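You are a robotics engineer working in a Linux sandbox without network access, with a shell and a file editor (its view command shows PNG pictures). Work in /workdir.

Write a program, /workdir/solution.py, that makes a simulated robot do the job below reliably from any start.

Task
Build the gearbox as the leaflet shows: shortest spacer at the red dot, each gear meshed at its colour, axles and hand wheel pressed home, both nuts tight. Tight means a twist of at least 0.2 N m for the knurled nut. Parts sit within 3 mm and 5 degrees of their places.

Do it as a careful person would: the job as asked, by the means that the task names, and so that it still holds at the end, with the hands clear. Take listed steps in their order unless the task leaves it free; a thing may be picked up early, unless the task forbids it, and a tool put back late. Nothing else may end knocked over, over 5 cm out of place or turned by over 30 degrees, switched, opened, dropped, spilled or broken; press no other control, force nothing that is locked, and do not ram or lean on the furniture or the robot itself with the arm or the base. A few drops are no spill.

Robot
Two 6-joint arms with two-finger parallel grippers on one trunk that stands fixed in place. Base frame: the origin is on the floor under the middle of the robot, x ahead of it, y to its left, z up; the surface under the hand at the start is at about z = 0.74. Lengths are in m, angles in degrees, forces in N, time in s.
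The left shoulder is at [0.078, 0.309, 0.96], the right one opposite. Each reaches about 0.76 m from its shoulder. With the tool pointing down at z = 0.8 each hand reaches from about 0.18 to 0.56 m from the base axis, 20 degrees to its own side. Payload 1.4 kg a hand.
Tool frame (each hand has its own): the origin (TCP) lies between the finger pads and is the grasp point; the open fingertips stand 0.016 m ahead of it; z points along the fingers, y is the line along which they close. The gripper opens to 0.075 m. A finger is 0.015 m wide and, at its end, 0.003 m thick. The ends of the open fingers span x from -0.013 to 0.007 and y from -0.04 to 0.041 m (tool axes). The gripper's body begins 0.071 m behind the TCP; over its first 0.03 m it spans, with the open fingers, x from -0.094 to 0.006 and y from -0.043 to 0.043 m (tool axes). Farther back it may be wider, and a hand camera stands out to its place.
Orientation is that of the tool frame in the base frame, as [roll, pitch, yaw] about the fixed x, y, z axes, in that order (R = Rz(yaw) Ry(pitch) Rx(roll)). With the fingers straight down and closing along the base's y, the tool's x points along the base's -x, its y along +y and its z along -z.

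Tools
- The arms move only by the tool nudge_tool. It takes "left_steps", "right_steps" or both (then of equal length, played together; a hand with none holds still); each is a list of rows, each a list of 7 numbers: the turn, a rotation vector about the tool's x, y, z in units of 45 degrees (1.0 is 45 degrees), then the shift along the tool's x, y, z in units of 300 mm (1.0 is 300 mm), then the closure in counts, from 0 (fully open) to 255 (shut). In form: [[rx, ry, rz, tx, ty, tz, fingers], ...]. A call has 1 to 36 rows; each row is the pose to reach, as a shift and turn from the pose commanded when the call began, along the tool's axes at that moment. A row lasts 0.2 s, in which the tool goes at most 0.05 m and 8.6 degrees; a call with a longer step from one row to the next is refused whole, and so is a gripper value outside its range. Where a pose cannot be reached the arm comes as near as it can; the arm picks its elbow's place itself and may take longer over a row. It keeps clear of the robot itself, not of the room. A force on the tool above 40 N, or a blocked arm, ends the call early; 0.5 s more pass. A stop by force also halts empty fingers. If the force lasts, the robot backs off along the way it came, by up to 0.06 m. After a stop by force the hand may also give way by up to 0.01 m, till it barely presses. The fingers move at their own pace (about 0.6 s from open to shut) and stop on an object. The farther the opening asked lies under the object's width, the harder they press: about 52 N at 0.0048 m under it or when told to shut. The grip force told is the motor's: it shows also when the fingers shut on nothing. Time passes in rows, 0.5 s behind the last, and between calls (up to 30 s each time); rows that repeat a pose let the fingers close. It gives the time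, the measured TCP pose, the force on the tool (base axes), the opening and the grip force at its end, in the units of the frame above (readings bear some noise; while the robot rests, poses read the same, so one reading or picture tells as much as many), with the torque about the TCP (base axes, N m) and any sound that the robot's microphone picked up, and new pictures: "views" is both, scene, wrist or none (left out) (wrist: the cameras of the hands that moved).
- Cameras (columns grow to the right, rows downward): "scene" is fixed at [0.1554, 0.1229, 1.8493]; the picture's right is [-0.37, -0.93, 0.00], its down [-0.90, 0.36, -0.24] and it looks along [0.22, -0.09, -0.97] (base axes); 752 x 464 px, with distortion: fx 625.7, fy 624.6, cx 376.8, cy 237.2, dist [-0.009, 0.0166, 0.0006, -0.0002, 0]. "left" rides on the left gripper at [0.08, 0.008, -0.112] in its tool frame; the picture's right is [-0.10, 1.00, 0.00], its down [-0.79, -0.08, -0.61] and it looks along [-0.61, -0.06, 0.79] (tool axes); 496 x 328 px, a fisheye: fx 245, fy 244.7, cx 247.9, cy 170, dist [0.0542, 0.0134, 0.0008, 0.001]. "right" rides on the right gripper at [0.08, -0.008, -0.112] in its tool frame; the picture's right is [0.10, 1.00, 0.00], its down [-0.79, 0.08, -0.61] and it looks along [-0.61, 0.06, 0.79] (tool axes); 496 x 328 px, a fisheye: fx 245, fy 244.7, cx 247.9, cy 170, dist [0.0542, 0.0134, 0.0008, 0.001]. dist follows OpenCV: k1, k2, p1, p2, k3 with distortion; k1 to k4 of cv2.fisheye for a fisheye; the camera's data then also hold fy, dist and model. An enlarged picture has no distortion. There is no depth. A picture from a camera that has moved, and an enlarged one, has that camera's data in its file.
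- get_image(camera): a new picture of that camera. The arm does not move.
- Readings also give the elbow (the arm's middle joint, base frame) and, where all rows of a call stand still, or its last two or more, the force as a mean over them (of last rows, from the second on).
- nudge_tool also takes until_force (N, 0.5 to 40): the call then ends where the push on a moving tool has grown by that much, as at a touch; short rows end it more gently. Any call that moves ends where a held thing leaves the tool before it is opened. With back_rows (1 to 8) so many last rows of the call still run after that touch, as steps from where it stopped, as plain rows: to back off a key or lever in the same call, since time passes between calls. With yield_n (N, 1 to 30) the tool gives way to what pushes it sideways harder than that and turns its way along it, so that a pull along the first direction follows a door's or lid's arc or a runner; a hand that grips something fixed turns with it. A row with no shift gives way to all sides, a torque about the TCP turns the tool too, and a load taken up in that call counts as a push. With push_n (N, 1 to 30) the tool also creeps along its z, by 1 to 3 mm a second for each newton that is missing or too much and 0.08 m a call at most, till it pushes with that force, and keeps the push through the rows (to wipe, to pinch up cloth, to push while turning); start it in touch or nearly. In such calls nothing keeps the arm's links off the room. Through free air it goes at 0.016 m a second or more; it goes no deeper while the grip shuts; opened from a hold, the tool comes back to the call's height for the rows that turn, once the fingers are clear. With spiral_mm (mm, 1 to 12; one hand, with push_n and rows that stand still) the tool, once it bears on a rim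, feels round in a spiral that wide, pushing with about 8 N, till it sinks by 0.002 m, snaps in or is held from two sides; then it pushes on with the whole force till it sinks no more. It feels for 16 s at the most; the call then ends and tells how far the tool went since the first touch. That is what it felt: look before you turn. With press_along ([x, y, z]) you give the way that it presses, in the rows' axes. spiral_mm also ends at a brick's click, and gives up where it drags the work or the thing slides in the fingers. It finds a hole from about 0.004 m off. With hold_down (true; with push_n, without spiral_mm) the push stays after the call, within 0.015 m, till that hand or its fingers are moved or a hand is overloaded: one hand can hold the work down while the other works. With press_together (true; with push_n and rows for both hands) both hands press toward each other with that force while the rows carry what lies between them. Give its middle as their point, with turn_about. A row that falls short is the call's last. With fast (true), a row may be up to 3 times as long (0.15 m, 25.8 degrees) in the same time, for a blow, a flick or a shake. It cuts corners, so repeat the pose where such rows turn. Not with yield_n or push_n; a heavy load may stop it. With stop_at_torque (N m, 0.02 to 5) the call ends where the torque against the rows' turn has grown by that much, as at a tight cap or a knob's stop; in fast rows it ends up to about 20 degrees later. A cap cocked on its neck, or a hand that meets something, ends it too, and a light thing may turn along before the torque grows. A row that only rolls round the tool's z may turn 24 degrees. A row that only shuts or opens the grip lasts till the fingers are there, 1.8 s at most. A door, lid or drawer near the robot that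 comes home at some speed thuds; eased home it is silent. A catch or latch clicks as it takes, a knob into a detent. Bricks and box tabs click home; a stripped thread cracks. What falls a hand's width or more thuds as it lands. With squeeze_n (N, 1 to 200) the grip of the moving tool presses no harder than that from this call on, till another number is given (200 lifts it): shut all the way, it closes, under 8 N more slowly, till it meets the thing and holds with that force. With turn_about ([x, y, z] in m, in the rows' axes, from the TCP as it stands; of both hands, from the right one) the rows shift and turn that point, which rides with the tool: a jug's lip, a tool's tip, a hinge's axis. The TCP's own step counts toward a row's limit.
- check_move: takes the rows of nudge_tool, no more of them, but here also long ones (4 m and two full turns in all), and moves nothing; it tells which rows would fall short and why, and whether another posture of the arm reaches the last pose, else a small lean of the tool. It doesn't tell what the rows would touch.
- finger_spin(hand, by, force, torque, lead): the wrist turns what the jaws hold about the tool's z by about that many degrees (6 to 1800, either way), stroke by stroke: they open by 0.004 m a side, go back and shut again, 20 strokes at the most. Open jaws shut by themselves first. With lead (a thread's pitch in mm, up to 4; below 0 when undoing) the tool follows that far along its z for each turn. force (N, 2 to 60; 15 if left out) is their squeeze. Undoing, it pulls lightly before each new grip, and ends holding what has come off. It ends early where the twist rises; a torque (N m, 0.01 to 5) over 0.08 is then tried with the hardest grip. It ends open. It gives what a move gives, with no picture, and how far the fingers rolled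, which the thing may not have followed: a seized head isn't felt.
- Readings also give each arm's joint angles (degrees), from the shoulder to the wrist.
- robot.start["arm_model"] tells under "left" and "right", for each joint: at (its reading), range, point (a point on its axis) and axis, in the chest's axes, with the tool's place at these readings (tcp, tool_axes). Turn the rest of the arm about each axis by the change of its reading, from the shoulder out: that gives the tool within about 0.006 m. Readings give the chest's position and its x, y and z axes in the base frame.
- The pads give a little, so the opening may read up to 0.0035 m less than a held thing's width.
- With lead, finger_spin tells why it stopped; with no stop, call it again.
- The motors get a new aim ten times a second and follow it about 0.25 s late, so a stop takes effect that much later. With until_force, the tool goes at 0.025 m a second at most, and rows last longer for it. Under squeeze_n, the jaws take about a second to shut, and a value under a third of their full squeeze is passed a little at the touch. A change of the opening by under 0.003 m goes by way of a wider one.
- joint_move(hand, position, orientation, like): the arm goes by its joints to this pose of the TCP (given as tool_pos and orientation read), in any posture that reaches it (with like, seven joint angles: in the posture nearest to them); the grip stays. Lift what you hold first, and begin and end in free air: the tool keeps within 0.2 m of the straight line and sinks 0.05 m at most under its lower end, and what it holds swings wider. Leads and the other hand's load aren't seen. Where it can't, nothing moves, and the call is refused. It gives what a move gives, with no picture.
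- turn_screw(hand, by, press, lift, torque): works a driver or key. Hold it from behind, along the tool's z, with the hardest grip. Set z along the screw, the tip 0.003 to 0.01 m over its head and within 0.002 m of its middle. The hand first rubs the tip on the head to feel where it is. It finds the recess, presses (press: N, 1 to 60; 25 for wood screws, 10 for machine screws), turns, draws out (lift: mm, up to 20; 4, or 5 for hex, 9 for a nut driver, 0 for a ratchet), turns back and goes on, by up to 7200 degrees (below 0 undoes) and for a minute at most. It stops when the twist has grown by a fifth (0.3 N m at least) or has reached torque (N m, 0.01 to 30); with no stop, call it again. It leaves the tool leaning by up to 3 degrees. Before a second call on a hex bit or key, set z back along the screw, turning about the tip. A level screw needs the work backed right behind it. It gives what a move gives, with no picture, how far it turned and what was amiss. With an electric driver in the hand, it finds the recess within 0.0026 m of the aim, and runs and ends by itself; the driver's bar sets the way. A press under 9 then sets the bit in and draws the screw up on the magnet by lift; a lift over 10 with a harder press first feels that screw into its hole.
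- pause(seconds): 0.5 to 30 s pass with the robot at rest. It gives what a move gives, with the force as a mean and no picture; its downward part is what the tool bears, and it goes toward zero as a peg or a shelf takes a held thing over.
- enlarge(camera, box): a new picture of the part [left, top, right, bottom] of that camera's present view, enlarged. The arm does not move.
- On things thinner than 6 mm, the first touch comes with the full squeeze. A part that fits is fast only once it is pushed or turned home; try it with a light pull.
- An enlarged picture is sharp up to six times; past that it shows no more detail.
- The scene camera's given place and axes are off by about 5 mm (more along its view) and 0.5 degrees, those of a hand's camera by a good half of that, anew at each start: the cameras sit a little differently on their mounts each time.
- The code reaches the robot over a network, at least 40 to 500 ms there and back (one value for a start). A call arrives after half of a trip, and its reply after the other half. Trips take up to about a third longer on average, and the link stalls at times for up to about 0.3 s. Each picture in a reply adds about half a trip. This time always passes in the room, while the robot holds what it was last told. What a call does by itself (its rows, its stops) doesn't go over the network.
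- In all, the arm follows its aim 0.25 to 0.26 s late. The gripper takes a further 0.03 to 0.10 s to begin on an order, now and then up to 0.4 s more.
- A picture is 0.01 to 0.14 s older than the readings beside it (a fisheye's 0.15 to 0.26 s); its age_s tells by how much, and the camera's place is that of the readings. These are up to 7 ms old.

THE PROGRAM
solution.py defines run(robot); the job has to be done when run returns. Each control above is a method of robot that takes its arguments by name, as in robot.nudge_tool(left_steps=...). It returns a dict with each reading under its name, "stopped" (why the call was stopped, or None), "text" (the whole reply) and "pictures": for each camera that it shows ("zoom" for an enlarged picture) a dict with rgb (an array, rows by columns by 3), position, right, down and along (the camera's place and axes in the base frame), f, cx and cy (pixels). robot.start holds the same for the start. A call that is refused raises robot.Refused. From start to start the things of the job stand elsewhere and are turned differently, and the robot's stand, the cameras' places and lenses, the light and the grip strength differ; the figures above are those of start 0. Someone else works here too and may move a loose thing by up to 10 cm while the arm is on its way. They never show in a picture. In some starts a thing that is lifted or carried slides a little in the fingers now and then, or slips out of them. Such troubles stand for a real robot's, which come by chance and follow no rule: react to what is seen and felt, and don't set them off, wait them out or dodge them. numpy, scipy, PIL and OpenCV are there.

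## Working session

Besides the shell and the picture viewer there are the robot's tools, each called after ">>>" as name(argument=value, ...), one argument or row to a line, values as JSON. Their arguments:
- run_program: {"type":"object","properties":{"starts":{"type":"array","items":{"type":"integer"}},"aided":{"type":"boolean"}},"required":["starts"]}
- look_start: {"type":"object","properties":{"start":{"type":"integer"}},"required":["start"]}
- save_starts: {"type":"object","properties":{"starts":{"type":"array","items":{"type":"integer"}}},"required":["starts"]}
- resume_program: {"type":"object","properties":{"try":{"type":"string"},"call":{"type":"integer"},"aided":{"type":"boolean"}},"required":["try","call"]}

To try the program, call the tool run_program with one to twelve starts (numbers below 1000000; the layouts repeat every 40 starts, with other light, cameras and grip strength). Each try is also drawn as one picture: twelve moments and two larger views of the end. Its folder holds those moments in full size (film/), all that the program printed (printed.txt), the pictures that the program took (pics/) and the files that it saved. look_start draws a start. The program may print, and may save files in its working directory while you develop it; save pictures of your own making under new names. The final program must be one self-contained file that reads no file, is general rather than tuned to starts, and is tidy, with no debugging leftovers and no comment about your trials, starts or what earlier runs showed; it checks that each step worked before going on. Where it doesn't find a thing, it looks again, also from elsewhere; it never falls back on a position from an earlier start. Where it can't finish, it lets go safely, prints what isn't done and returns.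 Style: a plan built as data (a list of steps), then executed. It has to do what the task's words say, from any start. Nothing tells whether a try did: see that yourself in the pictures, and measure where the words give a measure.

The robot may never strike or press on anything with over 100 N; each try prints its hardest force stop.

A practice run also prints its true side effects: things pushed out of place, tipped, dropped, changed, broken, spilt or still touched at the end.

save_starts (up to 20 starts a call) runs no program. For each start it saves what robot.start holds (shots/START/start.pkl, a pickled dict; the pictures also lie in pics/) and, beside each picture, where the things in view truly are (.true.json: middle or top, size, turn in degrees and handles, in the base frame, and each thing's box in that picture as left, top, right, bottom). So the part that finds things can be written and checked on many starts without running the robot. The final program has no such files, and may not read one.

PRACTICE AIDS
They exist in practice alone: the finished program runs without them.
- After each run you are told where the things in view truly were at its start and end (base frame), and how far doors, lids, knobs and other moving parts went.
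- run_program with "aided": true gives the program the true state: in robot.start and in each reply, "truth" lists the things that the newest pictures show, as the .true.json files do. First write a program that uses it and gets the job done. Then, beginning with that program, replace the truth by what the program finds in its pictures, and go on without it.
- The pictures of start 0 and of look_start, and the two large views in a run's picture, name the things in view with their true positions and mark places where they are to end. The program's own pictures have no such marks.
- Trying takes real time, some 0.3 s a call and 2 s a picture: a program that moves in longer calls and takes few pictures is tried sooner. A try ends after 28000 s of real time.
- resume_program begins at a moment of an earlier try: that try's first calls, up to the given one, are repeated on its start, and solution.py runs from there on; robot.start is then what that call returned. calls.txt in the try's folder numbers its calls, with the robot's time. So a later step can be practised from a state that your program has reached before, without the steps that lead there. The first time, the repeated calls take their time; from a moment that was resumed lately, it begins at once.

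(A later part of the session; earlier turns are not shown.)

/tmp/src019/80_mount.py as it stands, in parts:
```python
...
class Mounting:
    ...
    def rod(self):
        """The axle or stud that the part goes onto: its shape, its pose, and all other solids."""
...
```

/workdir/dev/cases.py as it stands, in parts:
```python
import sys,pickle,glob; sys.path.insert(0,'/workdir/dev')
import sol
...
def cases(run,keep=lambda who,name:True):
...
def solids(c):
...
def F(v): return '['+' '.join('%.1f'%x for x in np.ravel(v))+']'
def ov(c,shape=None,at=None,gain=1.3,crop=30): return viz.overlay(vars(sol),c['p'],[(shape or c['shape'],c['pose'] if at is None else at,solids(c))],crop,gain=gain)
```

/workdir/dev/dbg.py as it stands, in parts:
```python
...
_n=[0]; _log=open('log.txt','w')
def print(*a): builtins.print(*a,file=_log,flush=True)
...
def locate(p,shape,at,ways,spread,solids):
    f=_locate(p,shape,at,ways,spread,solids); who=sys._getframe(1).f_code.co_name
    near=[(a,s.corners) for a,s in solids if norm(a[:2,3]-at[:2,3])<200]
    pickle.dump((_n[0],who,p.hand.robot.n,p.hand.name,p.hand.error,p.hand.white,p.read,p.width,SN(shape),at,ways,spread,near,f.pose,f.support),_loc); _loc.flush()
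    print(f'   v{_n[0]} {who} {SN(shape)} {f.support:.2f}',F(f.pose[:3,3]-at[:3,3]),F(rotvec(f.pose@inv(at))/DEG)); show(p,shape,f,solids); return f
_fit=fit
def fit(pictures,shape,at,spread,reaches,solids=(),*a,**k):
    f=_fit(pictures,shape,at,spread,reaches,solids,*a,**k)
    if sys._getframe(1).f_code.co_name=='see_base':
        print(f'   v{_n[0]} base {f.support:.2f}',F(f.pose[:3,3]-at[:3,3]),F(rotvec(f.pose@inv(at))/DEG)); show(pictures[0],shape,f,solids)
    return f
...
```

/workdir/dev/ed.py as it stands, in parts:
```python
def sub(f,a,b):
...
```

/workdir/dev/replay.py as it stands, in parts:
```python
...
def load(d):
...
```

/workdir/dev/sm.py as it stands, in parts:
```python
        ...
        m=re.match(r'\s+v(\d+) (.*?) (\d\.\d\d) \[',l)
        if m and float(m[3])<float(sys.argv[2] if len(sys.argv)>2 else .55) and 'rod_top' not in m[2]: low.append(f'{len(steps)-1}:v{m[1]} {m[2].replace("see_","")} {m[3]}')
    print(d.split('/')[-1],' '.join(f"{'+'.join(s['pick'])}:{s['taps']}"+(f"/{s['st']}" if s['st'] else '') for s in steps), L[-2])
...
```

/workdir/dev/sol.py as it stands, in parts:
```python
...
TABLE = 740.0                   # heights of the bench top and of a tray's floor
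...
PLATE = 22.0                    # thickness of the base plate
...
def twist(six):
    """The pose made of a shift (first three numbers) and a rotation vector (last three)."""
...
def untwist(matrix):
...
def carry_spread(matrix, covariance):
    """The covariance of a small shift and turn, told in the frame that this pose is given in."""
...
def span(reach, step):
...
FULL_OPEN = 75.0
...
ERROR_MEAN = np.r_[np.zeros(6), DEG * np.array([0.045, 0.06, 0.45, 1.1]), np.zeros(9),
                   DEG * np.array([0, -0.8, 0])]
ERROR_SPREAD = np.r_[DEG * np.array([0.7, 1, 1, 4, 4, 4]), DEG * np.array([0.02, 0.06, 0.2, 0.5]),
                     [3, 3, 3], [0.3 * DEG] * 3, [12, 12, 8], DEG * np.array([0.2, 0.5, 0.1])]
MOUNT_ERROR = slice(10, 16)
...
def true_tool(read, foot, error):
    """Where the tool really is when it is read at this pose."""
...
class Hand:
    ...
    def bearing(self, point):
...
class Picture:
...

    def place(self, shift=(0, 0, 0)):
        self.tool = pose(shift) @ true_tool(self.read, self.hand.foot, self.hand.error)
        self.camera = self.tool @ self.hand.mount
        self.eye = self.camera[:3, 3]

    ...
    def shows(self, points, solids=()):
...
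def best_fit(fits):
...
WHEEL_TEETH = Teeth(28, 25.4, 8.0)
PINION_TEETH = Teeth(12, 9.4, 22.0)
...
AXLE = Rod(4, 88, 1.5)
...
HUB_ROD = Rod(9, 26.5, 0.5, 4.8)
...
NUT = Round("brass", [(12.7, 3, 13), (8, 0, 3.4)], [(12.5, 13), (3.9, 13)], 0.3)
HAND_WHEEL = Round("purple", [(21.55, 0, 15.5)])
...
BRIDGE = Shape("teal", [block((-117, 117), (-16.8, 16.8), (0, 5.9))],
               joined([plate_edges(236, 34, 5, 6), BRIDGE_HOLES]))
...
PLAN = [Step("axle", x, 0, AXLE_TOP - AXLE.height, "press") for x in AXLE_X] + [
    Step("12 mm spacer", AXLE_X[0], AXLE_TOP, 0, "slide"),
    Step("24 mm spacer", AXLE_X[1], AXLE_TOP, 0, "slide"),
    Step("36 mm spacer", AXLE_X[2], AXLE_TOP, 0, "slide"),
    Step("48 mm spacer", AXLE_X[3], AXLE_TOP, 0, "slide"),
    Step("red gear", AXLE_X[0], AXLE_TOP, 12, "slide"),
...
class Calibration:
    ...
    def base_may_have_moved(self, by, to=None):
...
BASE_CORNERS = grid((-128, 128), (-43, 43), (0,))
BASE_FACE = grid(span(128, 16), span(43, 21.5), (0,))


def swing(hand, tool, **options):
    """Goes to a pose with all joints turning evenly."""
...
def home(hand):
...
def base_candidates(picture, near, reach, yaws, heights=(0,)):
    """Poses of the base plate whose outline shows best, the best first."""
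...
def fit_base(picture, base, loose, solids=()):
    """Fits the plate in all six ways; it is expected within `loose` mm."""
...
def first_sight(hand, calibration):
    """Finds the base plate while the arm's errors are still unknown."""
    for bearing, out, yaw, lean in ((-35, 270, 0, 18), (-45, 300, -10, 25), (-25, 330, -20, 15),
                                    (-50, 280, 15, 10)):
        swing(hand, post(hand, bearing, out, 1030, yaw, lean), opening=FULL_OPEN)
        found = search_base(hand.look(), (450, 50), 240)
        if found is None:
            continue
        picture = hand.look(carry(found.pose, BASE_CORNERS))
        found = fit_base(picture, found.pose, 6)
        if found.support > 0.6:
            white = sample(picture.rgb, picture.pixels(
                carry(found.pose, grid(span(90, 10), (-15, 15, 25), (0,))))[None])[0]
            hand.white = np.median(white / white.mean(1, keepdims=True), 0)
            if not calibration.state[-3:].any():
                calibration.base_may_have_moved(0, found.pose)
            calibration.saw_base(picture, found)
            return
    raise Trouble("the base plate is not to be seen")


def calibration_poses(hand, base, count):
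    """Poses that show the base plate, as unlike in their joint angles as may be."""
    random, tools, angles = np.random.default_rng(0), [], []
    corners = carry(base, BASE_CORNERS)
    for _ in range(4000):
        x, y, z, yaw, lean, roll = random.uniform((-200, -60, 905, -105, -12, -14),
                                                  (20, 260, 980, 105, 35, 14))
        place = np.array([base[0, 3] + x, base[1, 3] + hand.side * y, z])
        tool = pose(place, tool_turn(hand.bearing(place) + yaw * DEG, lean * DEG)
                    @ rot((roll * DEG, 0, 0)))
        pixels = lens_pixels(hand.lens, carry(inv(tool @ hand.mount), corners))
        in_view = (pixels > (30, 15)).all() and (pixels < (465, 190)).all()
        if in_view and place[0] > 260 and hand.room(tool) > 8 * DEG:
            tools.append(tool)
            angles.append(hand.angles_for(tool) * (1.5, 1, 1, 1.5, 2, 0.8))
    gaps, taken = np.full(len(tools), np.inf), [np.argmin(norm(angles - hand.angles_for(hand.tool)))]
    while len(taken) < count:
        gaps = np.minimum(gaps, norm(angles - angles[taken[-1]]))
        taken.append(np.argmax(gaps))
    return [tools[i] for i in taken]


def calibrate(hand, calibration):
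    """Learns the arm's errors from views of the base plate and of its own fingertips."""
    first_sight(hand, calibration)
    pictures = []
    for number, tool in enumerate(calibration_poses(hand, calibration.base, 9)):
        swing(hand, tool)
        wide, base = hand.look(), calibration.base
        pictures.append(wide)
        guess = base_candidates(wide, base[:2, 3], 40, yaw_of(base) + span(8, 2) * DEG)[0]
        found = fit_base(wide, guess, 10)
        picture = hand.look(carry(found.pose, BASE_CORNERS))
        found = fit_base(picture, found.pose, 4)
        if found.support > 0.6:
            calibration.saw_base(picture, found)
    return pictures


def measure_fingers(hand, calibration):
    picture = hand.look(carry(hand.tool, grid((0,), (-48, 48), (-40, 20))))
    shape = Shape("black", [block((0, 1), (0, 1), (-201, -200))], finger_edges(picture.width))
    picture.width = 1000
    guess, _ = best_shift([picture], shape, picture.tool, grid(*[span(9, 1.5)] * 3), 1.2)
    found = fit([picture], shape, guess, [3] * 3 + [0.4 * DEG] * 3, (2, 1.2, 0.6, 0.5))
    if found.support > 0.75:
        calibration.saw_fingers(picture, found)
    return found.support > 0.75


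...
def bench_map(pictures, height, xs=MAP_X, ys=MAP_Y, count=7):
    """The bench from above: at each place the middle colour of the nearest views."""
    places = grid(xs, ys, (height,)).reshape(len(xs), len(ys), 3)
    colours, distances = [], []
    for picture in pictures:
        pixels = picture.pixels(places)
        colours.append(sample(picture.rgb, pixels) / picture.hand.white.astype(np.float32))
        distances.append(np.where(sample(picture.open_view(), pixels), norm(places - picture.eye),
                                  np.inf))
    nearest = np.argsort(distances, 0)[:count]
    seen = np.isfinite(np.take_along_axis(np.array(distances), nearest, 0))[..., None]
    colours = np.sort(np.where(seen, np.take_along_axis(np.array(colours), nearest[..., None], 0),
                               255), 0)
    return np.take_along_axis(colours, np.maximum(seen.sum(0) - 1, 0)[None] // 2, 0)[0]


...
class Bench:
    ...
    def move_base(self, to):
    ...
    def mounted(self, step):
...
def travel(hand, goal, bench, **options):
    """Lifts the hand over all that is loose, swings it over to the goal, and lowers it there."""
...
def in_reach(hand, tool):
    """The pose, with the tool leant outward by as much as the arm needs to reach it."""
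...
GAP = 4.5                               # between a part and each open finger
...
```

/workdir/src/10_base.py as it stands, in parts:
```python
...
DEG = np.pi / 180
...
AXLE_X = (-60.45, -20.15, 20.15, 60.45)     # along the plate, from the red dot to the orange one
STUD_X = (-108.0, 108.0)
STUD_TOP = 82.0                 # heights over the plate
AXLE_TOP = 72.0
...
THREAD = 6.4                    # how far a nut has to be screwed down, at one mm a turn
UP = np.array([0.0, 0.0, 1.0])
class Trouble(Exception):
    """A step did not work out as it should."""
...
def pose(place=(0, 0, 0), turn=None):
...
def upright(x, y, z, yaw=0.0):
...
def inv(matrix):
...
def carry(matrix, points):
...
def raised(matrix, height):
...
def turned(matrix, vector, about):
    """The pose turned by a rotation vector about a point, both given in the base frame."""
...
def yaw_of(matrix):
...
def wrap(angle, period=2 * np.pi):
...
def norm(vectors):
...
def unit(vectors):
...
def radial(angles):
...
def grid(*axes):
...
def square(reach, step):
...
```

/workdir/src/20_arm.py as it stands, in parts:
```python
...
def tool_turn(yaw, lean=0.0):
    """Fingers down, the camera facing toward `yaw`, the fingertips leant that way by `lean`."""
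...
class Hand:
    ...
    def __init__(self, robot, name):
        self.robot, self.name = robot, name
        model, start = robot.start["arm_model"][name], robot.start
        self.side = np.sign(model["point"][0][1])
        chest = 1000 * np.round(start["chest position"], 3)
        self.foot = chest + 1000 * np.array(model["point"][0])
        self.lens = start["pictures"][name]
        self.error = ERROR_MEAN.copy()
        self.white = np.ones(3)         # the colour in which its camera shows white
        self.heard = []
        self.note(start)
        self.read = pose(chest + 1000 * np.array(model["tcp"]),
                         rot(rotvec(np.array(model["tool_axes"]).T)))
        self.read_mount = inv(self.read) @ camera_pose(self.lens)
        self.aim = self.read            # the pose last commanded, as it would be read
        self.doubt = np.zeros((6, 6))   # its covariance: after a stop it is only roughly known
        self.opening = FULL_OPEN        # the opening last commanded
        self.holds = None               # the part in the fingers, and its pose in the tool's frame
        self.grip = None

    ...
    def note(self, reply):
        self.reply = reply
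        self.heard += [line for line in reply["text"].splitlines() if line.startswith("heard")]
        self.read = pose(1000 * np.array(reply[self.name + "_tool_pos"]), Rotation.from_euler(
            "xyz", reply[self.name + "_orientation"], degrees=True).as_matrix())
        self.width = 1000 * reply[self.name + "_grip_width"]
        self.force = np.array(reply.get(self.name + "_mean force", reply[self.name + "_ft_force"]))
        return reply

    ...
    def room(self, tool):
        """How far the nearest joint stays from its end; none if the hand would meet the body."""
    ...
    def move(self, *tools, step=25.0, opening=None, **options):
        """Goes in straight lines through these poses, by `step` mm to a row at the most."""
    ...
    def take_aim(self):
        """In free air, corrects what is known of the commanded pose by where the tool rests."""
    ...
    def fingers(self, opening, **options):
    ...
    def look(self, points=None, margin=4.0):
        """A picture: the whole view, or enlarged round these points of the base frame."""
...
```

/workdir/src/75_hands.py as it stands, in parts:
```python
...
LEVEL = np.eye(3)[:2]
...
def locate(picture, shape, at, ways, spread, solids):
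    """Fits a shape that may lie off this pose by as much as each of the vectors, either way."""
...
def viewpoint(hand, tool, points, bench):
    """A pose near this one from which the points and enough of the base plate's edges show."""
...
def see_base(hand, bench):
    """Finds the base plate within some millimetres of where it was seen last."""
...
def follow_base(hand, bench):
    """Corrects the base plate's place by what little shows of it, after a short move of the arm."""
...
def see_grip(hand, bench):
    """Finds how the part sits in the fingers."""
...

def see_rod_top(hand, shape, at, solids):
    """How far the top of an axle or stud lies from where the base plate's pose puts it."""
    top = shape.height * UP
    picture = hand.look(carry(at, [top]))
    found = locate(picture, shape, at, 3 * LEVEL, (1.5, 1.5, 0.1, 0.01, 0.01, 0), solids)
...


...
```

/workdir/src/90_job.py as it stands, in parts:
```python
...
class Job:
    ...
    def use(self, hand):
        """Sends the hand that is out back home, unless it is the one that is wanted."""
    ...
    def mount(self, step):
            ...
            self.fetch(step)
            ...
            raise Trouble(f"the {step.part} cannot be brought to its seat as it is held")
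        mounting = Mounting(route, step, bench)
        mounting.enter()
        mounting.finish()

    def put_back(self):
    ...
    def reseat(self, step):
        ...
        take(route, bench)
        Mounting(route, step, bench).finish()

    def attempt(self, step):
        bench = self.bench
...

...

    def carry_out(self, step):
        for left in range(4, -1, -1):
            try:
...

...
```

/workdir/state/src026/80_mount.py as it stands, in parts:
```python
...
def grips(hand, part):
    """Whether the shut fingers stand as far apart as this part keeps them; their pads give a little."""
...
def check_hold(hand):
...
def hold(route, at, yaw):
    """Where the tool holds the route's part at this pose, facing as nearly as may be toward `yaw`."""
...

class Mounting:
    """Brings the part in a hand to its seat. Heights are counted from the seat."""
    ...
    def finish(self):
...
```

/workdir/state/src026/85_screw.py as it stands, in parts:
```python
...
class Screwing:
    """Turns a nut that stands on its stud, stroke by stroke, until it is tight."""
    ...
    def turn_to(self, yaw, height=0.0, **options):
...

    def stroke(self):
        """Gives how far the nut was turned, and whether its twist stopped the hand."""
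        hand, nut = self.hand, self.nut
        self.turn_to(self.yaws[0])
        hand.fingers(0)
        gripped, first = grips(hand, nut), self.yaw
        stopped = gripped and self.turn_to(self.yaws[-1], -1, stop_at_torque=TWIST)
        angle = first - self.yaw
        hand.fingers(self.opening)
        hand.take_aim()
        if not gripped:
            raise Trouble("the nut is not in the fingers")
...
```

```bash
cd /workdir; cat > /tmp/e5.py <<'EOF'
import sys; sys.path.insert(0,'/workdir/dev')
from ed import sub
f='src/80_mount.py'
s=open('/workdir/'+f).read()
a=s[s.index('class Mounting:'):]
sub(f,a,'''# Where a part is aimed in one attempt after the other: at its seat as seen, then round about it.
ASIDES = np.vstack([np.zeros((3, 3)), 1.3 * radial(np.array([0, 2, 1, 3]) * np.pi / 2),
                    np.zeros((2, 3)), 2.3 * radial(np.arange(6) * 5 * np.pi / 6)])
WRIST = (-44, 0, -220)          # the point of the tool from which a blocked arm pushes


class Mounting:
    """Brings the part in a hand to its seat. Heights are counted from the seat."""

    def __init__(self, route, step, bench):
        self.route, self.step, self.bench = route, step, bench
        self.hand, self.part = route.hand, route.part
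        self.entry = step.entry - step.level
        self.bores = grid(STUD_X if self.part.shape is BRIDGE else (0,), (0,), (0,))
        self.lag = np.zeros(3)          # how far a sinking tool stays beside its commanded place
        self.twist_lag = 0.0
        self.sway = np.zeros(3)         # how far the rod's top stands off its place
        self.aside = np.zeros(3)        # how far beside the seat the part is aimed
        self.turn = 0.0                 # the same for the teeth of a gear

    @property
    def seat(self):
        """The pose that the part is to end in, turned as the hand will bring it."""
        step, base = self.step, self.bench.base
        held = tool_turn(self.route.place_yaw, self.route.lean) @ self.hand.grip[:3, :3]
        yaw = yaw_of(held) - yaw_of(base)
        if self.part.shape is BRIDGE:
            yaw = 0
        elif step.action == "mesh":
            driver = yaw_of(self.bench.mounted(PLAN[PLAN.index(step) - 1]).seat)
            meshed = self.turn - (PINION_TEETH.count * driver + np.pi) / WHEEL_TEETH.count
            yaw += wrap(meshed - yaw, 2 * np.pi / WHEEL_TEETH.count)
        return pose(self.sway) @ base @ upright(step.x, 0, step.level, yaw)

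    @property
    def offset(self):
        """The part's pose as seen from its seat."""
        return inv(self.seat) @ self.hand.tool @ self.hand.grip

    @property
    def height(self):
        """Under load the arm bends, so that it is read deeper than it is."""
        return carry(self.offset, self.bores)[:, 2].max() + 0.15 * max(self.hand.force[2], 0)

    @property
    def astray(self):
        return norm((carry(self.offset, self.bores) - self.bores)[:, :2]).max() > 4

    def tool_at(self, height):
        return self.seat @ upright(*(self.aside - self.lag)[:2], height, -self.twist_lag) \\
            @ inv(self.hand.grip)

    def go(self, height, step=2.0, back=0.0):
        """A leant hand pushes aslant; drawing it `back` by so much makes it push straight down."""
        tool = self.tool_at(height)
        slant = tool[:3, :3] @ unit(self.hand.grip[:3, 3] - WRIST) * (1, 1, 0)
        self.hand.move(pose(-back * slant) @ tool, step=step)
        check_hold(self.hand)

    def see_sway(self):
        """Axles and the orange gear's hub have some play; the bridge also has the firm studs to meet."""
        step, bench = self.step, self.bench
        if step.entry == AXLE_TOP:
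            axle = bench.mounted(step._replace(part="axle"))
            return see_rod_top(self.hand, AXLE, axle, bench)
        if self.part.shape in (HAND_WHEEL, BRIDGE):
            gear = bench.mounted(step._replace(part="orange gear", x=AXLE_X[3]))
            return see_rod_top(self.hand, HUB_ROD, gear, bench) / len(self.bores)
        return np.zeros(3)

    def approach(self):
        """Carries the part over its seat, by way of a place from which the seat shows."""
        hand, bench, step = self.hand, self.bench, self.step
        height = (STUD_TOP + 14 if step.entry else 14) - step.level
        marks = np.vstack([bore + 6 * radial(np.arange(6)) for bore in self.bores])
        marks = carry(bench.base, marks + (step.x, 0, step.entry + 1))
        if step.entry:
            travel(hand, viewpoint(hand, self.tool_at(height), marks, bench), bench)
        elif norm(self.offset[:2, 3]) > 10:
            travel(hand, in_reach(hand, self.tool_at(height + STUD_TOP)), bench)
            see_base(hand, bench)
            self.go(height, step=15)
        check_hold(hand)
        see_grip(hand, bench)
        see_base(hand, bench)
        self.sway = self.see_sway()
        self.go(height, step=8)
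        hand.take_aim()

    def hover(self, height):
        self.go(self.entry + height)
        self.lag += 0.5 * (self.offset[:3, 3] - self.aside)
        self.twist_lag += 0.5 * yaw_of(self.offset)

    def enter(self):
        """Lowers the part onto its rod or into its hole, and tells whether it went on."""
        self.hover(8)
        follow_base(self.hand, self.bench)
        self.hover(4)
        for depth, back in ((7, 0),) if self.part.shape is BRIDGE else ((5, 1.5), (10, 8)):
            self.go(self.entry - depth, back=back)
            if self.height < self.entry - 3:
                return not self.astray
        return False

    def sink(self, to):
        """Lowers the part along its rod; where it catches, it is lifted and turned a little."""
        for _ in range(16):
            goal = max(self.height - 16, to - 1)
            self.go(goal, step=3)
            if self.height < to + 4.5:
                return True
            if self.height > goal + 5:
                self.go(min(self.height + 6, self.entry - 1), step=3)
                self.turn += 2 * np.pi / WHEEL_TEETH.count * 0.38
                self.go(self.height)
        return False

    def press(self):
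        """Presses ever harder until the part snaps in, and once more to bring it right home."""
        hand = self.hand
        hand.heard = ""
        for beyond in (8, 11, 14, 17, 19):
            snapped = "snap" in hand.heard
            self.go(-beyond)
            if snapped or hand.force[2] > 30:
                break
        return "snap" in hand.heard or self.height < 3

    def bring_home(self):
        if self.step.action == "press":
            return self.press()
        return self.sink(THREAD if self.step.action == "screw" else self.route.drop)

    def let_go(self):
        hand, part, step = self.hand, self.part, self.step
        height = self.height
        self.go(height, step=5)
        top = max(STUD_TOP - step.level, height + part.shape.height)
        away = self.tool_at(top - part.kind.tips + 12)
        seat = inv(self.bench.base) @ pose(-self.sway) @ self.seat
        self.bench.seat(part, raised(seat, THREAD * (step.action == "screw")))
        hand.fingers(part.kind.width + 5)
        hand.holds = None
        hand.move(away, step=8)
        hand.take_aim()

    def run(self):
        for self.aside in ASIDES:
            self.approach()
            if self.enter() and self.bring_home():
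                return self.let_go()
            self.go(self.entry + 14, step=4)
        raise Trouble(f"the {self.part.name} does not go on")


''')
f='src/20_arm.py'
sub(f,'        self.heard = []\n','        self.heard = ""\n')
sub(f,'''        self.heard += [line for line in reply["text"].splitlines() if line.startswith("heard")]''','''        self.heard += " ".join(line for line in reply["text"].splitlines() if "heard" in line)''')
f='src/75_hands.py'
s=open('/workdir/'+f).read()
a=s[s.index('def see_rod_top('):]
sub(f,a,'''def see_rod_top(hand, rod, part, bench):
    """How far the rod in which a mounted part ends stands off its place, as far as that shows."""
    top = rod.height * UP
    at = part.pose @ pose(part.shape.height * UP - top)
    picture = hand.look(carry(at, top + square(rod.radius, rod.radius)))
    found = locate(picture, rod, at, 3 * LEVEL, (1.5, 1.5, 0.4, 0.01, 0.01, 0), bench.solids(part))
    return (carry(found.pose, top) - carry(at, top)) * (1, 1, 0) * (found.support > 0.55)


def see_seated(hand, step, bench):
    """Finds how high over its seat a mounted part stands, and how it is turned."""
    part, fits = bench.mounted(step), []
    top = part.shape.corners[::3] * (0.6, 0.6, 0) + (part.shape.height + 1) * UP
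    for turn in np.array([0, 30, -60]) * DEG:
        near = raised(turned(hand.tool, turn * UP, hand.tool[:3, 3]), 25 * (turn > 0))
        near = in_reach(hand, near)
        if turn and hand.room(near) <= 0:
            continue
        hand.move(viewpoint(hand, near, carry(part.pose, top), bench))
        see_base(hand, bench)
        picture = hand.look(carry(part.pose, part.shape.corners), 20)
        fits.append(locate(picture, part.shape, part.pose, [14 * UP, 2 * picture.tool[:3, 1]],
                           (1, 1, 9, 0.015, 0.015, 0), bench.solids(part)))
        if fits[-1].support > 0.55:
            break
    found = best_fit(fits)
    if found.support < 0.4:
        if found.support < 0.2:
            part.seat = None
        raise Trouble(f"the {part.name} is not to be seen at its seat")
    seat = inv(bench.base) @ found.pose
    bench.seat(part, upright(step.x, 0, seat[2, 3], yaw_of(seat)))
    return seat[2, 3] - step.level


''')
f='src/90_job.py'
sub(f,'''        mounting = Mounting(route, step, bench)
        mounting.enter()
        mounting.finish()
''','''        Mounting(route, step, bench).run()
''')
sub(f,'''        Mounting(route, step, bench).finish()
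''','''        mounting = Mounting(route, step, bench)
        mounting.bring_home()
        mounting.let_go()
''')
EOF
python3 /tmp/e5.py; python3 dev/build.py; cd dev; cat > /tmp/t_hub.py <<'EOF'
import sys; sys.path.insert(0,'/workdir/dev')
from cases import *
ims=[]
for c in cases('026*',lambda w,n:w=='see_seated' and n in('orange gear',)):
    p,sh,at=c['p'],c['shape'],c['at']; S=solids(c)
    f=locate(p,sh,at,[14*UP,2*p.tool[:3,1]],(1,1,.4,.015,.015,0),S)
    top=HUB_ROD.height*UP; a=at@pose(34*UP-top)
    g=locate(p,HUB_ROD,a,3*LEVEL,(1.5,1.5,.4,.01,.01,0),S)
    print(c['id'],'%.2f'%f.support,F(carry(f.pose,34*UP)-carry(at,34*UP)),'%.2f'%g.support,F(carry(g.pose,top)-carry(a,top)))
    ims.append(cv2.resize(ov(c,HUB_ROD,g.pose),(300,300)))
viz.grid(ims,6,'/tmp/a.png')
EOF
python3 /tmp/t_hub.py
```

```text
026_0:121 0.86 [-0.8 0.3 0.3] 0.77 [-0.9 0.4 0.0]
026_1:92 0.66 [0.1 0.4 -0.1] 0.64 [0.1 0.2 0.0]
026_10:117 0.80 [-0.4 -0.2 0.2] 0.68 [-0.4 -0.2 0.1]
026_11:94 0.78 [-0.8 0.5 0.1] 0.76 [-0.9 0.5 0.1]
026_2:99 0.83 [-0.9 0.4 0.4] 0.80 [-0.6 0.7 0.1]
026_3:97 0.72 [0.6 0.2 -0.1] 0.69 [0.5 0.1 0.0]
026_4:97 0.65 [0.0 -0.6 -0.1] 0.70 [-0.1 -0.7 -0.0]
026_5:107 0.94 [-0.1 -0.3 1.1] 0.94 [0.4 -0.2 1.0]
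026_6:112 0.90 [-0.4 0.1 0.3] 0.89 [-0.4 0.1 0.3]
026_7:113 0.83 [-0.4 -0.2 -0.0] 0.85 [-0.5 -0.2 0.0]
026_8:111 0.82 [-0.3 0.7 0.5] 0.77 [-0.3 0.8 0.4]
026_9:98 0.73 [-0.9 -0.2 -0.0] 0.73 [-1.0 -0.4 0.1]
```

```bash
cd /workdir; cat > /tmp/e6.py <<'EOF'
import sys; sys.path.insert(0,'/workdir/dev')
from ed import sub
f='src/80_mount.py'
sub(f,'''        hand.heard = ""
''','')
sub(f,'''        self.turn = 0.0                 # the same for the teeth of a gear
''','''        self.turn = 0.0                 # the same for the teeth of a gear
        self.hand.heard = ""
''')
sub(f,'''                return not self.astray
''','''                return "snap" in self.hand.heard or not self.astray
''')
f='src/85_screw.py'
sub(f,'''        self.turn_to(self.yaws[0])
''','''        self.turn_to(self.yaws[0])
        hand.take_aim()
''')
sub(f,'''        hand.fingers(self.opening)
        hand.take_aim()
''','''        hand.fingers(self.opening)
''')
sub(f,'''    def stroke(self):''','''    def follow_nut(self):
        """Corrects the place of the base plate, which may creep, by where the nut is seen."""
        nut, bench = self.nut, self.bench
        found = locate(self.hand.look(carry(nut.pose, NUT.corners), 14), NUT, nut.pose,
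                       np.diag([5, 5, 2]), (4, 4, 1, 0.01, 0.01, 0), bench.solids(nut))
        if found.support > 0.5:
            bench.move_base(pose((found.pose - nut.pose)[:3, 3] * (1, 1, 0)) @ bench.base)

    def stroke(self):''')
sub(f,'''        see_base(hand, bench)
        hand.move(self.hold(self.middle, 18), self.hold(self.middle), step=4)
''','''        self.follow_nut()
        hand.move(self.hold(self.middle, 18), self.hold(self.middle), step=4)
        self.follow_nut()
''')
sub(f,'''                see_base(hand, bench)
''','''                self.follow_nut()
''')
f='src/90_job.py'
s=open('/workdir/'+f).read()
a=s[s.index('    def attempt(self'):s.index('    def carry_out(')]
sub(f,a,'''    def screw(self, step):
        screwing = Screwing(self.hands, step, self.bench)
        self.use(screwing.hand)
        screwing.run()

    def is_home(self, step):
        """Looks whether the step's part has gone all the way down."""
        if self.hand is None:
            hand, place = self.route.hand, carry(self.bench.base, (step.x, 0, STUD_TOP + 35))
            self.use(hand)
            travel(hand, in_reach(hand, pose(place, tool_turn(hand.bearing(place), 15 * DEG))),
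                   self.bench, opening=FULL_OPEN)
        return see_seated(self.hand, step, self.bench) < 2.8

    def attempt(self, step):
        if not self.bench.mounted(step):
            self.mount(step)
        part, remedies = self.bench.mounted(step), [self.reseat] * 2
        if step.action == "screw":
            self.is_home(step)
            self.screw(step)
            remedies = [self.screw]
        while not self.is_home(step):
            if not remedies:
                raise Trouble(f"the {step.part} stands too high")
            remedies.pop()(step)
        self.bench.seat(part, upright(step.x, 0, step.level, yaw_of(part.seat)))

    def free_hand(self):
        """After a mishap, opens fingers that have lost their part."""
        hand = self.hand
        if hand and hand.holds and not grips(hand, hand.holds):
            hand.holds = None
            hand.fingers(hand.width + 2 * GAP)

''')
EOF
python3 /tmp/e6.py; python3 dev/build.py; ls shots; cat dev/t_plan.py; python3 - <<'EOF'
import json,pickle,glob,numpy as np
for i in range(20):
    try: st=pickle.load(open(f'/workdir/shots/{i}/start.pkl','rb'))
    except Exception as e: print(i,e); continue
    T={}
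    for f in glob.glob(f'/workdir/shots/{i}/pics/*.true.json'):
        j=json.load(open(f))
        for t in (j if isinstance(j,list) else j.get('things',j)): T[(t['name'],tuple(np.round(t['centre'],2)))]=t
    feet=[1000*(np.array(st['chest position'])+st['arm_model'][h]['point'][0]) for h in ('left','right')]
    D=sorted([(round(min(np.hypot(*(1000*np.array(t['centre'][:2])-f[:2])) for f in feet)),t['name']) for t in T.values() if not any(w in t['name'] for w in ('leaflet','tray','table','bench'))],reverse=True)
    print(i,len(D),np.round(feet[1]),D[:4])
EOF
```

```text
0
1
10
11
12
13
14
15
16
17
18
19
2
3
4
5
6
7
8
9
import sys,time; sys.path.insert(0,'/workdir/dev')
from sol import *
import sol, st as S
for n in map(int,sys.argv[1:]):
    hands,cal,pics,truth=S.load_state(n,vars(sol)); t=time.time()
    b=Bench(cal.base); b.take_stock(pics,()); b2=Bench(cal.base); b2.take_stock(pics[9:16]+pics[25:],())
    out=[f'{n}: {len(b.parts)} {len(b2.parts)}',str([(p.name,round(d)) for p in b.parts for d in [min([norm(p.pose[:3,3]-q.pose[:3,3]) for q in b2.parts if q.name==p.name]+[999])] if d>4]),str([round(yaw_of(p.pose)/DEG) for p in b.parts+b2.parts if p.name=='bridge'])]
    for step in PLAN:
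      for k in range(2):
        ps=[p for p in b.parts if p.name==step.part and p.seat is None]
        c,r,spot=min((plan_route(hands,p,step,b) for p in ps),key=lambda r:r[0])
        nm=step.part[:2]
        if c==np.inf: p=ps[0]; out.append(f'{nm}:NONE{p.pose[:2,3].round()}')
        else:
            p=r.part
            if c>4.5 or k: out.append(f'{nm}:{r.hand.name[0]}{r.lean/DEG:.0f}/{c:.0f}'+(f'd{r.drop}' if r.drop else '')+(f'h{r.high}' if r.high else '')+str(p.pose[:2,3].round()))
        if spot is None: break
        p.pose=p.rest=spot
      b.seat(p,upright(step.x,0,step.level))
    print(' '.join(out),'%.0fs'%(time.time()-t))
0 16 [  60. -300.  919.] [(573, 'gearbox pillar'), (568, 'gearbox pillar'), (438, 'steel axle'), (436, 'gearbox base')]
1 16 [  60. -300.  919.] [(453, 'gearbox base'), (446, 'short spacer'), (425, 'gearbox pillar'), (402, 'steel axle')]
2 16 [  60. -300.  919.] [(562, 'gearbox pillar'), (461, 'steel axle'), (446, 'steel axle'), (438, 'steel axle')]
3 16 [  60. -300.  919.] [(547, 'gearbox base'), (545, 'steel axle'), (536, 'steel axle'), (535, 'steel axle')]
4 16 [  60. -300.  919.] [(505, 'steel axle'), (490, 'steel axle'), (480, 'steel axle'), (480, 'short spacer')]
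5 16 [  60. -300.  919.] [(649, 'gearbox pillar'), (559, 'gearbox pillar'), (554, 'steel axle'), (540, 'steel axle')]
6 16 [  60. -300.  919.] [(579, 'gearbox pillar'), (577, 'steel axle'), (568, 'short spacer'), (556, 'steel axle')]
7 16 [  60. -300.  919.] [(587, 'gearbox pillar'), (522, 'steel axle'), (508, 'steel axle'), (499, 'steel axle')]
8 16 [  60. -300.  919.] [(540, 'gearbox pillar'), (428, 'steel axle'), (419, 'steel axle'), (418, 'steel axle')]
9 16 [  60. -300.  919.] [(543, 'gearbox pillar'), (541, 'short spacer'), (540, 'gearbox pillar'), (522, 'steel axle')]
10 16 [  60. -300.  919.] [(606, 'gearbox pillar'), (434, 'steel axle'), (422, 'steel axle'), (419, 'steel axle')]
11 16 [  60. -300.  919.] [(592, 'gearbox pillar'), (501, 'steel axle'), (482, 'steel axle'), (478, 'gearbox base')]
12 16 [  60. -300.  919.] [(502, 'blue gearbox gear'), (431, 'gearbox pillar'), (426, 'steel axle'), (426, 'steel axle')]
13 16 [  60. -300.  919.] [(598, 'gearbox pillar'), (535, 'steel axle'), (514, 'steel axle'), (497, 'steel axle')]
14 16 [  60. -300.  919.] [(558, 'steel axle'), (549, 'steel axle'), (548, 'steel axle'), (546, 'steel axle')]
15 16 [  60. -300.  919.] [(548, 'short spacer'), (542, 'steel axle'), (533, 'steel axle'), (532, 'steel axle')]
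16 16 [  60. -300.  919.] [(499, 'steel axle'), (488, 'steel axle'), (486, 'gearbox base'), (482, 'steel axle')]
17 16 [  60. -300.  919.] [(555, 'steel axle'), (550, 'steel axle'), (548, 'steel axle'), (546, 'steel axle')]
18 16 [  60. -300.  919.] [(499, 'gearbox pillar'), (485, 'short spacer'), (452, 'steel axle'), (450, 'steel axle')]
19 16 [  60. -300.  919.] [(620, 'gearbox pillar'), (440, 'steel axle'), (422, 'steel axle'), (422, 'gearbox base')]
```

```bash
cd /workdir; python3 - <<'EOF'
import re,numpy as np
for i in range(12):
    out=[]
    for l in open(f'runs/026_start{i}/log.txt'):
        m=re.search(r'pick (nut|pillar|hand wheel) \[(\S+) (\S+)\] (\w)\w+ cost (\S+) lean (\d+)',l)
        if m:
            x,y=float(m[2]),float(m[3]); out.append(f'{m[1][0]}({x:.0f},{y:.0f}){min(np.hypot(x-60,y-300),np.hypot(x-60,y+300)):.0f}{m[4]}{m[6]}')
    b=re.search(r'base T\[(\d+), (-?\d+).*, (\S+)\]',open(f'runs/026_start{i}/log.txt').read())
    print(i,b.groups(),*out)
EOF
python3 - <<'EOF'
import sys; sys.path.insert(0,'/workdir/dev')
import pickle,viz
viz.grid([pickle.load(open(f'/workdir/shots/{i}/start.pkl','rb'))['pictures']['scene']['rgb'][:330,60:700] for i in [7]+list(range(12,20))],3,'/tmp/a.png')
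EOF
```

```text
0 ('424', '61', '174.0') p(564,-32)571r35 p(618,-208)566r35 n(460,-155)426r35
1 ('428', '36', '117.0') p(451,-444)417r0 p(374,-406)331r35 n(366,-145)343r0 n(410,-150)381r25 h(228,-404)198r20
2 ('400', '42', '117.0') p(305,-423)274r10 p(558,29)567l30 n(440,-164)403r0 n(540,-190)493r25 h(357,-315)297r20
3 ('543', '43', '-91.0') p(364,58)389l20 p(556,-190)508r35 n(478,-198)430l50 n(642,-72)625r45 h(410,-334)351r30
4 ('488', '106', '-87.0') p(371,17)420l0 p(406,-308)346r30 n(592,-136)557r50 n(490,-92)478r25 h(292,-256)236r30
5 ('522', '154', '-2.0') p(593,-140)556r35 p(703,-278)643r50 p(480,10)510l35 n(554,-96)535r35 n(594,-54)589l50 h(349,-199)306l30
6 ('467', '167', '89.0') p(521,-350)464r30 p(602,-98)579l55 n(595,104)570l35 n(584,-46)582l45 h(450,-234)396l50
7 ('424', '113', '21.0') p(304,-96)318l0 p(581,32)586l30 n(476,-71)475r0
8 ('394', '88', '157.0') p(390,-418)351r30 p(592,-332)533r25 n(420,-150)390r30 n(453,-95)443r0 h(340,-317)280r0
9 ('504', '106', '-87.0') p(582,146)545l20 p(584,-174)540r35 n(490,-114)469l35 n(590,-121)559r30 h(318,-204)276l30
10 ('372', '56', '-55.0') p(400,-278)340r25 p(662,-255)604r40 n(420,-138)394r20 n(522,-136)490r20 h(356,-428)323r0 h(304,-381)257r0
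11 ('484', '79', '12.0') p(366,-204)320r0 p(598,-60)590r35 p(450,-20)480l35 n(458,-185)414r0 n(574,-106)549l50 n(574,-107)549l50 n(574,-106)549l50 n(574,-106)549l50 n(574,-108)549l50
```

View /tmp/a.png

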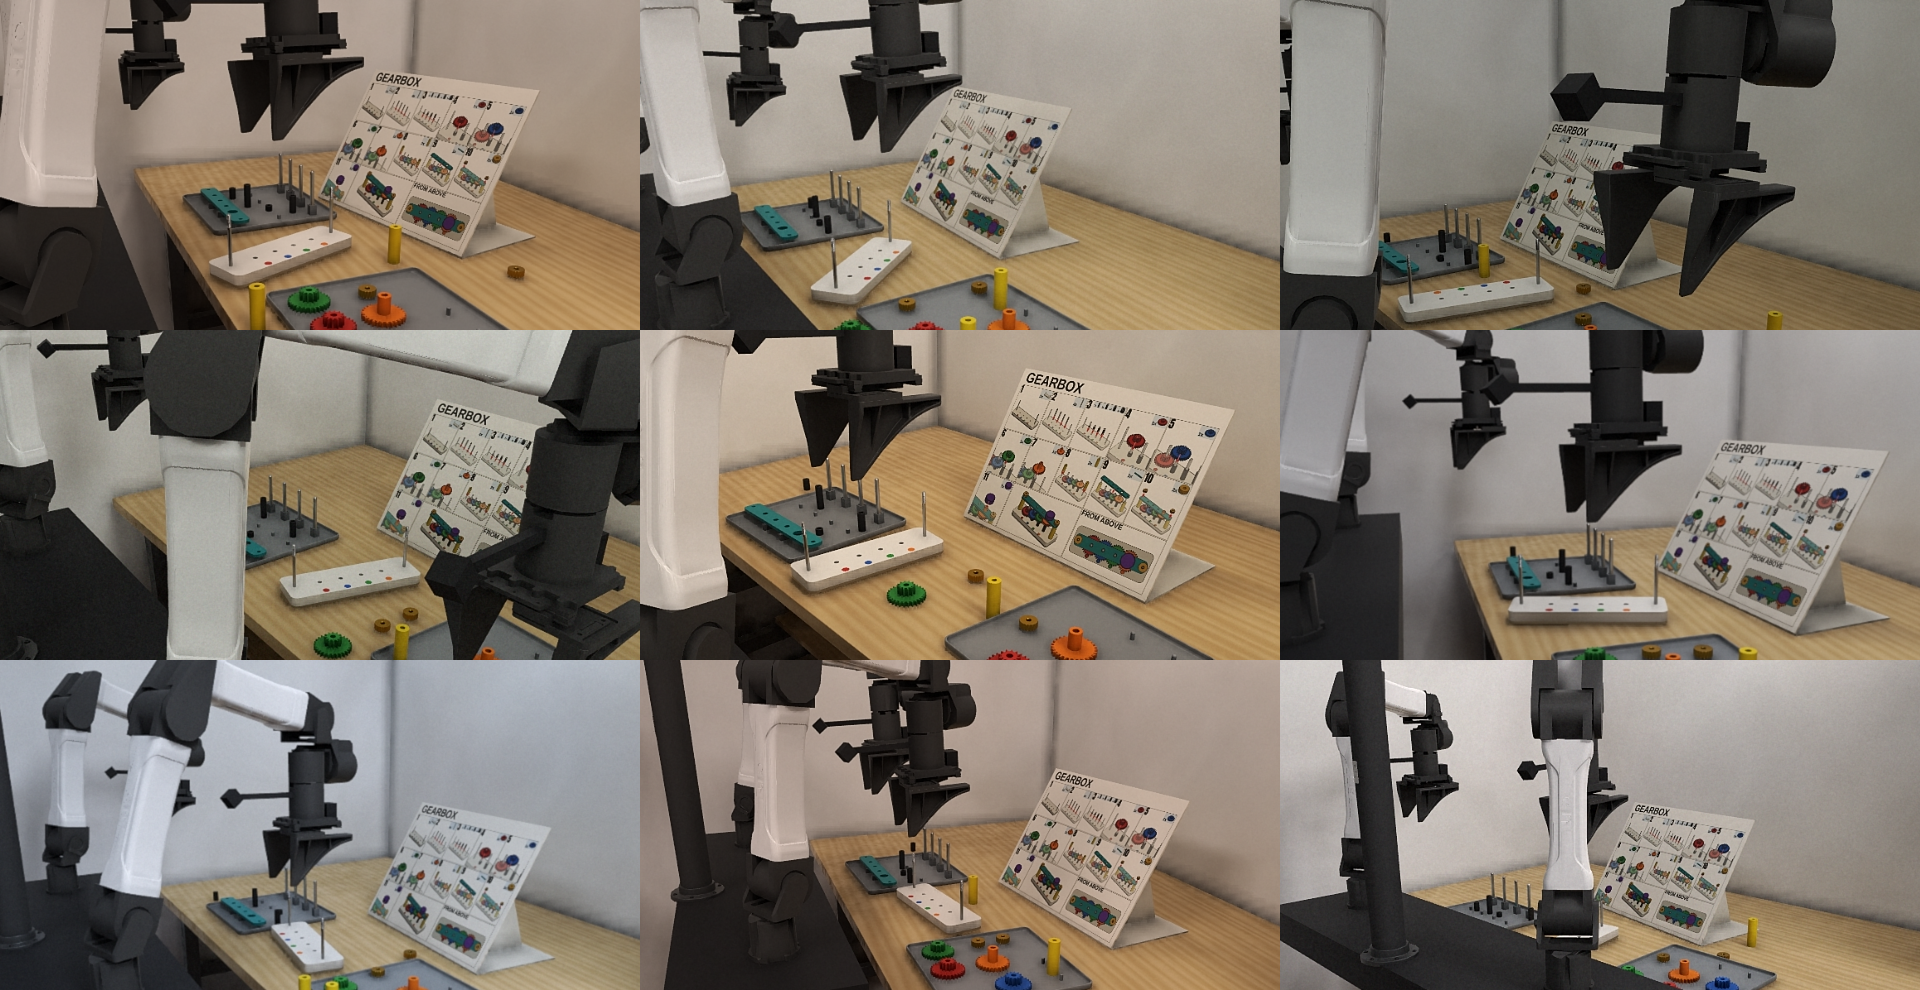

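```bash
cd /workdir; cat > src/50_calib.py <<'EOF'
# ---------------------------------------------------------------- calibration

# `miss` tells by how many of its own spreads a measurement lies off what a state would give.
Measurement = namedtuple("Measurement", "hand miss")


class Calibration:
    """What is known of both arms' errors and of the base plate's place (x, y, yaw)."""

    def __init__(self, hands):
        size = len(ERROR_MEAN)
        self.slots = {hand: np.arange(i * size, (i + 1) * size) for i, hand in enumerate(hands)}
        self.mean = np.r_[ERROR_MEAN, ERROR_MEAN, 0, 0, 0]
        self.prior = np.diag(np.r_[ERROR_SPREAD, ERROR_SPREAD, 1e3, 1e3, 10] ** -2)
        self.state = self.mean.copy()
        self.measurements = []

    @staticmethod
    def base_pose(state):
        return upright(state[-3], state[-2], TABLE + PLATE, state[-1])

    @property
    def base(self):
        return self.base_pose(self.state)

    def count(self, hand):
        return sum(each.hand is hand for each in self.measurements)

    def saw_base(self, picture, found):
        hand, read, seen = picture.hand, picture.read, inv(picture.camera) @ found.pose
        play = carry_spread(inv(found.pose) @ raised(picture.tool, 100),
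                            np.diag([0.2] * 3 + [0.06 * DEG] * 3) ** 2)
        noise = 2 * np.linalg.inv(found.information + 1e-6 * np.eye(6)) + play
        scale = np.linalg.inv(np.linalg.cholesky(noise))

        def miss(state):
            error = state[self.slots[hand]]
            camera = true_tool(read, hand.foot, error) @ hand.read_mount @ twist(error[MOUNT_ERROR])
            return scale @ untwist(inv(self.base_pose(state)) @ camera @ seen)
        if not self.measurements:
            self.state[-3:] = self.mean[-3:] = *found.pose[:2, 3], yaw_of(found.pose)
        self.measurements.append(Measurement(hand, miss))
        self.solve()

    def saw_fingers(self, picture, found):
        hand, seen = picture.hand, inv(picture.camera) @ found.pose
        noise = 4 * np.linalg.inv(found.information + 1e-6 * np.eye(6)) \
            + np.diag([0.15, 0.05, 0.2] + [0.2 * DEG] * 3) ** 2
        scale = np.linalg.inv(np.linalg.cholesky(noise))
        self.measurements.append(Measurement(hand, lambda state: scale @ untwist(
            hand.read_mount @ twist(state[self.slots[hand]][MOUNT_ERROR]) @ seen)))
        self.solve()

    def solve(self):
        for _ in range(2):
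            information, pull = self.prior.copy(), self.prior @ (self.mean - self.state)
            for hand, miss in self.measurements:
                slots, now = np.r_[self.slots[hand], -3, -2, -1], miss(self.state)
                rows = np.array([miss(self.state + nudge) - now
                                 for nudge in 1e-6 * np.eye(len(self.state))[slots]]) / 1e-6
                information[np.ix_(slots, slots)] += rows @ rows.T
                pull[slots] -= rows @ now
            self.state = self.state + np.linalg.solve(information, pull)
        for hand, slots in self.slots.items():
            hand.error = self.state[slots]

    def weed(self):
        """Drops the measurements that do not agree with the others."""
        while self.measurements:
            worst = max(self.measurements, key=lambda each: norm(each.miss(self.state)))
            if norm(worst.miss(self.state)) < 9:
                break
            self.measurements.remove(worst)
            self.solve()


EOF
cat > /tmp/e7.py <<'EOF'
import sys; sys.path.insert(0,'/workdir/dev')
from ed import sub
f='src/60_bench.py'
sub(f,'''            if not calibration.state[-3:].any():
                calibration.base_may_have_moved(0, found.pose)
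''','')
sub(f,'def calibration_poses(hand, base, count):','def calibration_poses(hand, base, count=16):')
s=open('/workdir/'+f).read()
a=s[s.index('    for number, tool in enumerate(calibration_poses'):s.index('def measure_fingers')]
sub(f,a,'''    for tool in calibration_poses(hand, calibration.base):
        swing(hand, tool)
        wide, base = hand.look(), calibration.base
        pictures.append(wide)
        guess = base_candidates(wide, base[:2, 3], 40, yaw_of(base) + span(8, 2) * DEG)[0]
        found = fit_base(wide, guess, 10)
        picture = hand.look(carry(found.pose, BASE_CORNERS))
        found = fit_base(picture, found.pose, 4)
        if found.support > 0.6:
            calibration.saw_base(picture, found)
        if calibration.count(hand) == CALIBRATION_VIEWS:
            calibration.weed()
        if calibration.count(hand) == CALIBRATION_VIEWS:
            break
    if calibration.count(hand) < CALIBRATION_VIEWS / 2:
        raise Trouble(f"the {hand.name} arm cannot be calibrated")
    return pictures


''')
sub(f,'BASE_FACE = grid(span(128, 16), span(43, 21.5), (0,))\n','BASE_FACE = grid(span(128, 16), span(43, 21.5), (0,))\nCALIBRATION_VIEWS = 10\n')
sub('src/90_job.py','''        for picture in pictures:
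            picture.place()''','''        calibration.weed()
        for picture in pictures:
            picture.place()''')
sub('src/30_vision.py','''    def place(self, shift=(0, 0, 0)):
        self.tool = pose(shift) @ true_tool(''','''    def place(self):
        self.tool = true_tool(''')
f='dev/dbg.py'
sub(f,"""    if sys._getframe(1).f_code.co_name=='see_base':
        print(f'   v{_n[0]} base {f.support:.2f}'""","""    who=sys._getframe(1).f_code.co_name
    if who in('fit_from','follow_base'):
        p=pictures[0]; near=[(a,s.corners) for a,s in solids if norm(a[:2,3]-at[:2,3])<200]
        pickle.dump((_n[0],who,p.hand.robot.n,p.hand.name,p.hand.error,p.hand.white,p.read,p.width,'BASE',at,None,spread,near,f.pose,f.support),_loc)
        print(f'   v{_n[0]} {who.replace("fit_from","base")} {f.support:.2f}'""")
open('/workdir/dev/dbg.py','a').write('''_enter=Mounting.enter
def enter(s):
    r=_enter(s); print('  TAP',r,'aside',F(s.aside[:2]),'sway',F(s.sway[:2]),'h %.1f'%(s.height-s.entry)); return r
Mounting.enter=enter
_weed=Calibration.weed
def weed(s):
    print('weed',F([norm(m.miss(s.state)) for m in s.measurements])); _weed(s)
Calibration.weed=weed
''')
sub('dev/sm.py',"""        m=re.match(r'\\s+c\\d+ go \\[(-?[\\d.]+)\\]',l)
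        if m:
            h=float(m[1])
            if last is not None and abs(last-h-11)<.01: steps[-1]['taps']+=1
            last=h
""","""        if l.startswith('  TAP'): steps[-1]['taps']+=1
        if l.startswith(('Looking','Stopped','Trace','The hands')): low.append(f'{len(steps)-1}:'+l[:90])
""")
sub('dev/sm.py',"'rod_top' not in m[2]","'rod_top' not in m[2] and 'follow_b' not in m[2]")
EOF
python3 /tmp/e7.py; python3 dev/build.py rec.py dbg.py x_full.py; python3 -m pyflakes dev/sol.py 2>&1 | head; cat dev/replay.py | head -40
```

```text
python3.13: No module named pyflakes
import pickle, numpy as np
np.set_printoptions(precision=2,suppress=True,linewidth=200)
def load(d):
    f=open(f'/workdir/runs/{d}/calls.pkl','rb'); st=pickle.load(f); C=[]
    while True:
        try: C.append(pickle.load(f))
        except Exception: break
    return st,C
class End(BaseException): pass
class Replay:
    class Refused(Exception): pass
    def __init__(s,d): s.start,s.C=load(d); s.n=0; s.truth=s.start.get('truth')
    def __getattr__(s,name):
        def call(**k):
            if s.n>=len(s.C): raise End('end')
            n,kk,r=s.C[s.n]
            if n!=name: raise End(f'diverged at {s.n}: {name} vs {n}')
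            s.n+=1
            if isinstance(r,str): raise s.Refused(r)
            s.truth=r.get('truth',s.truth)
            return r
        return call
```

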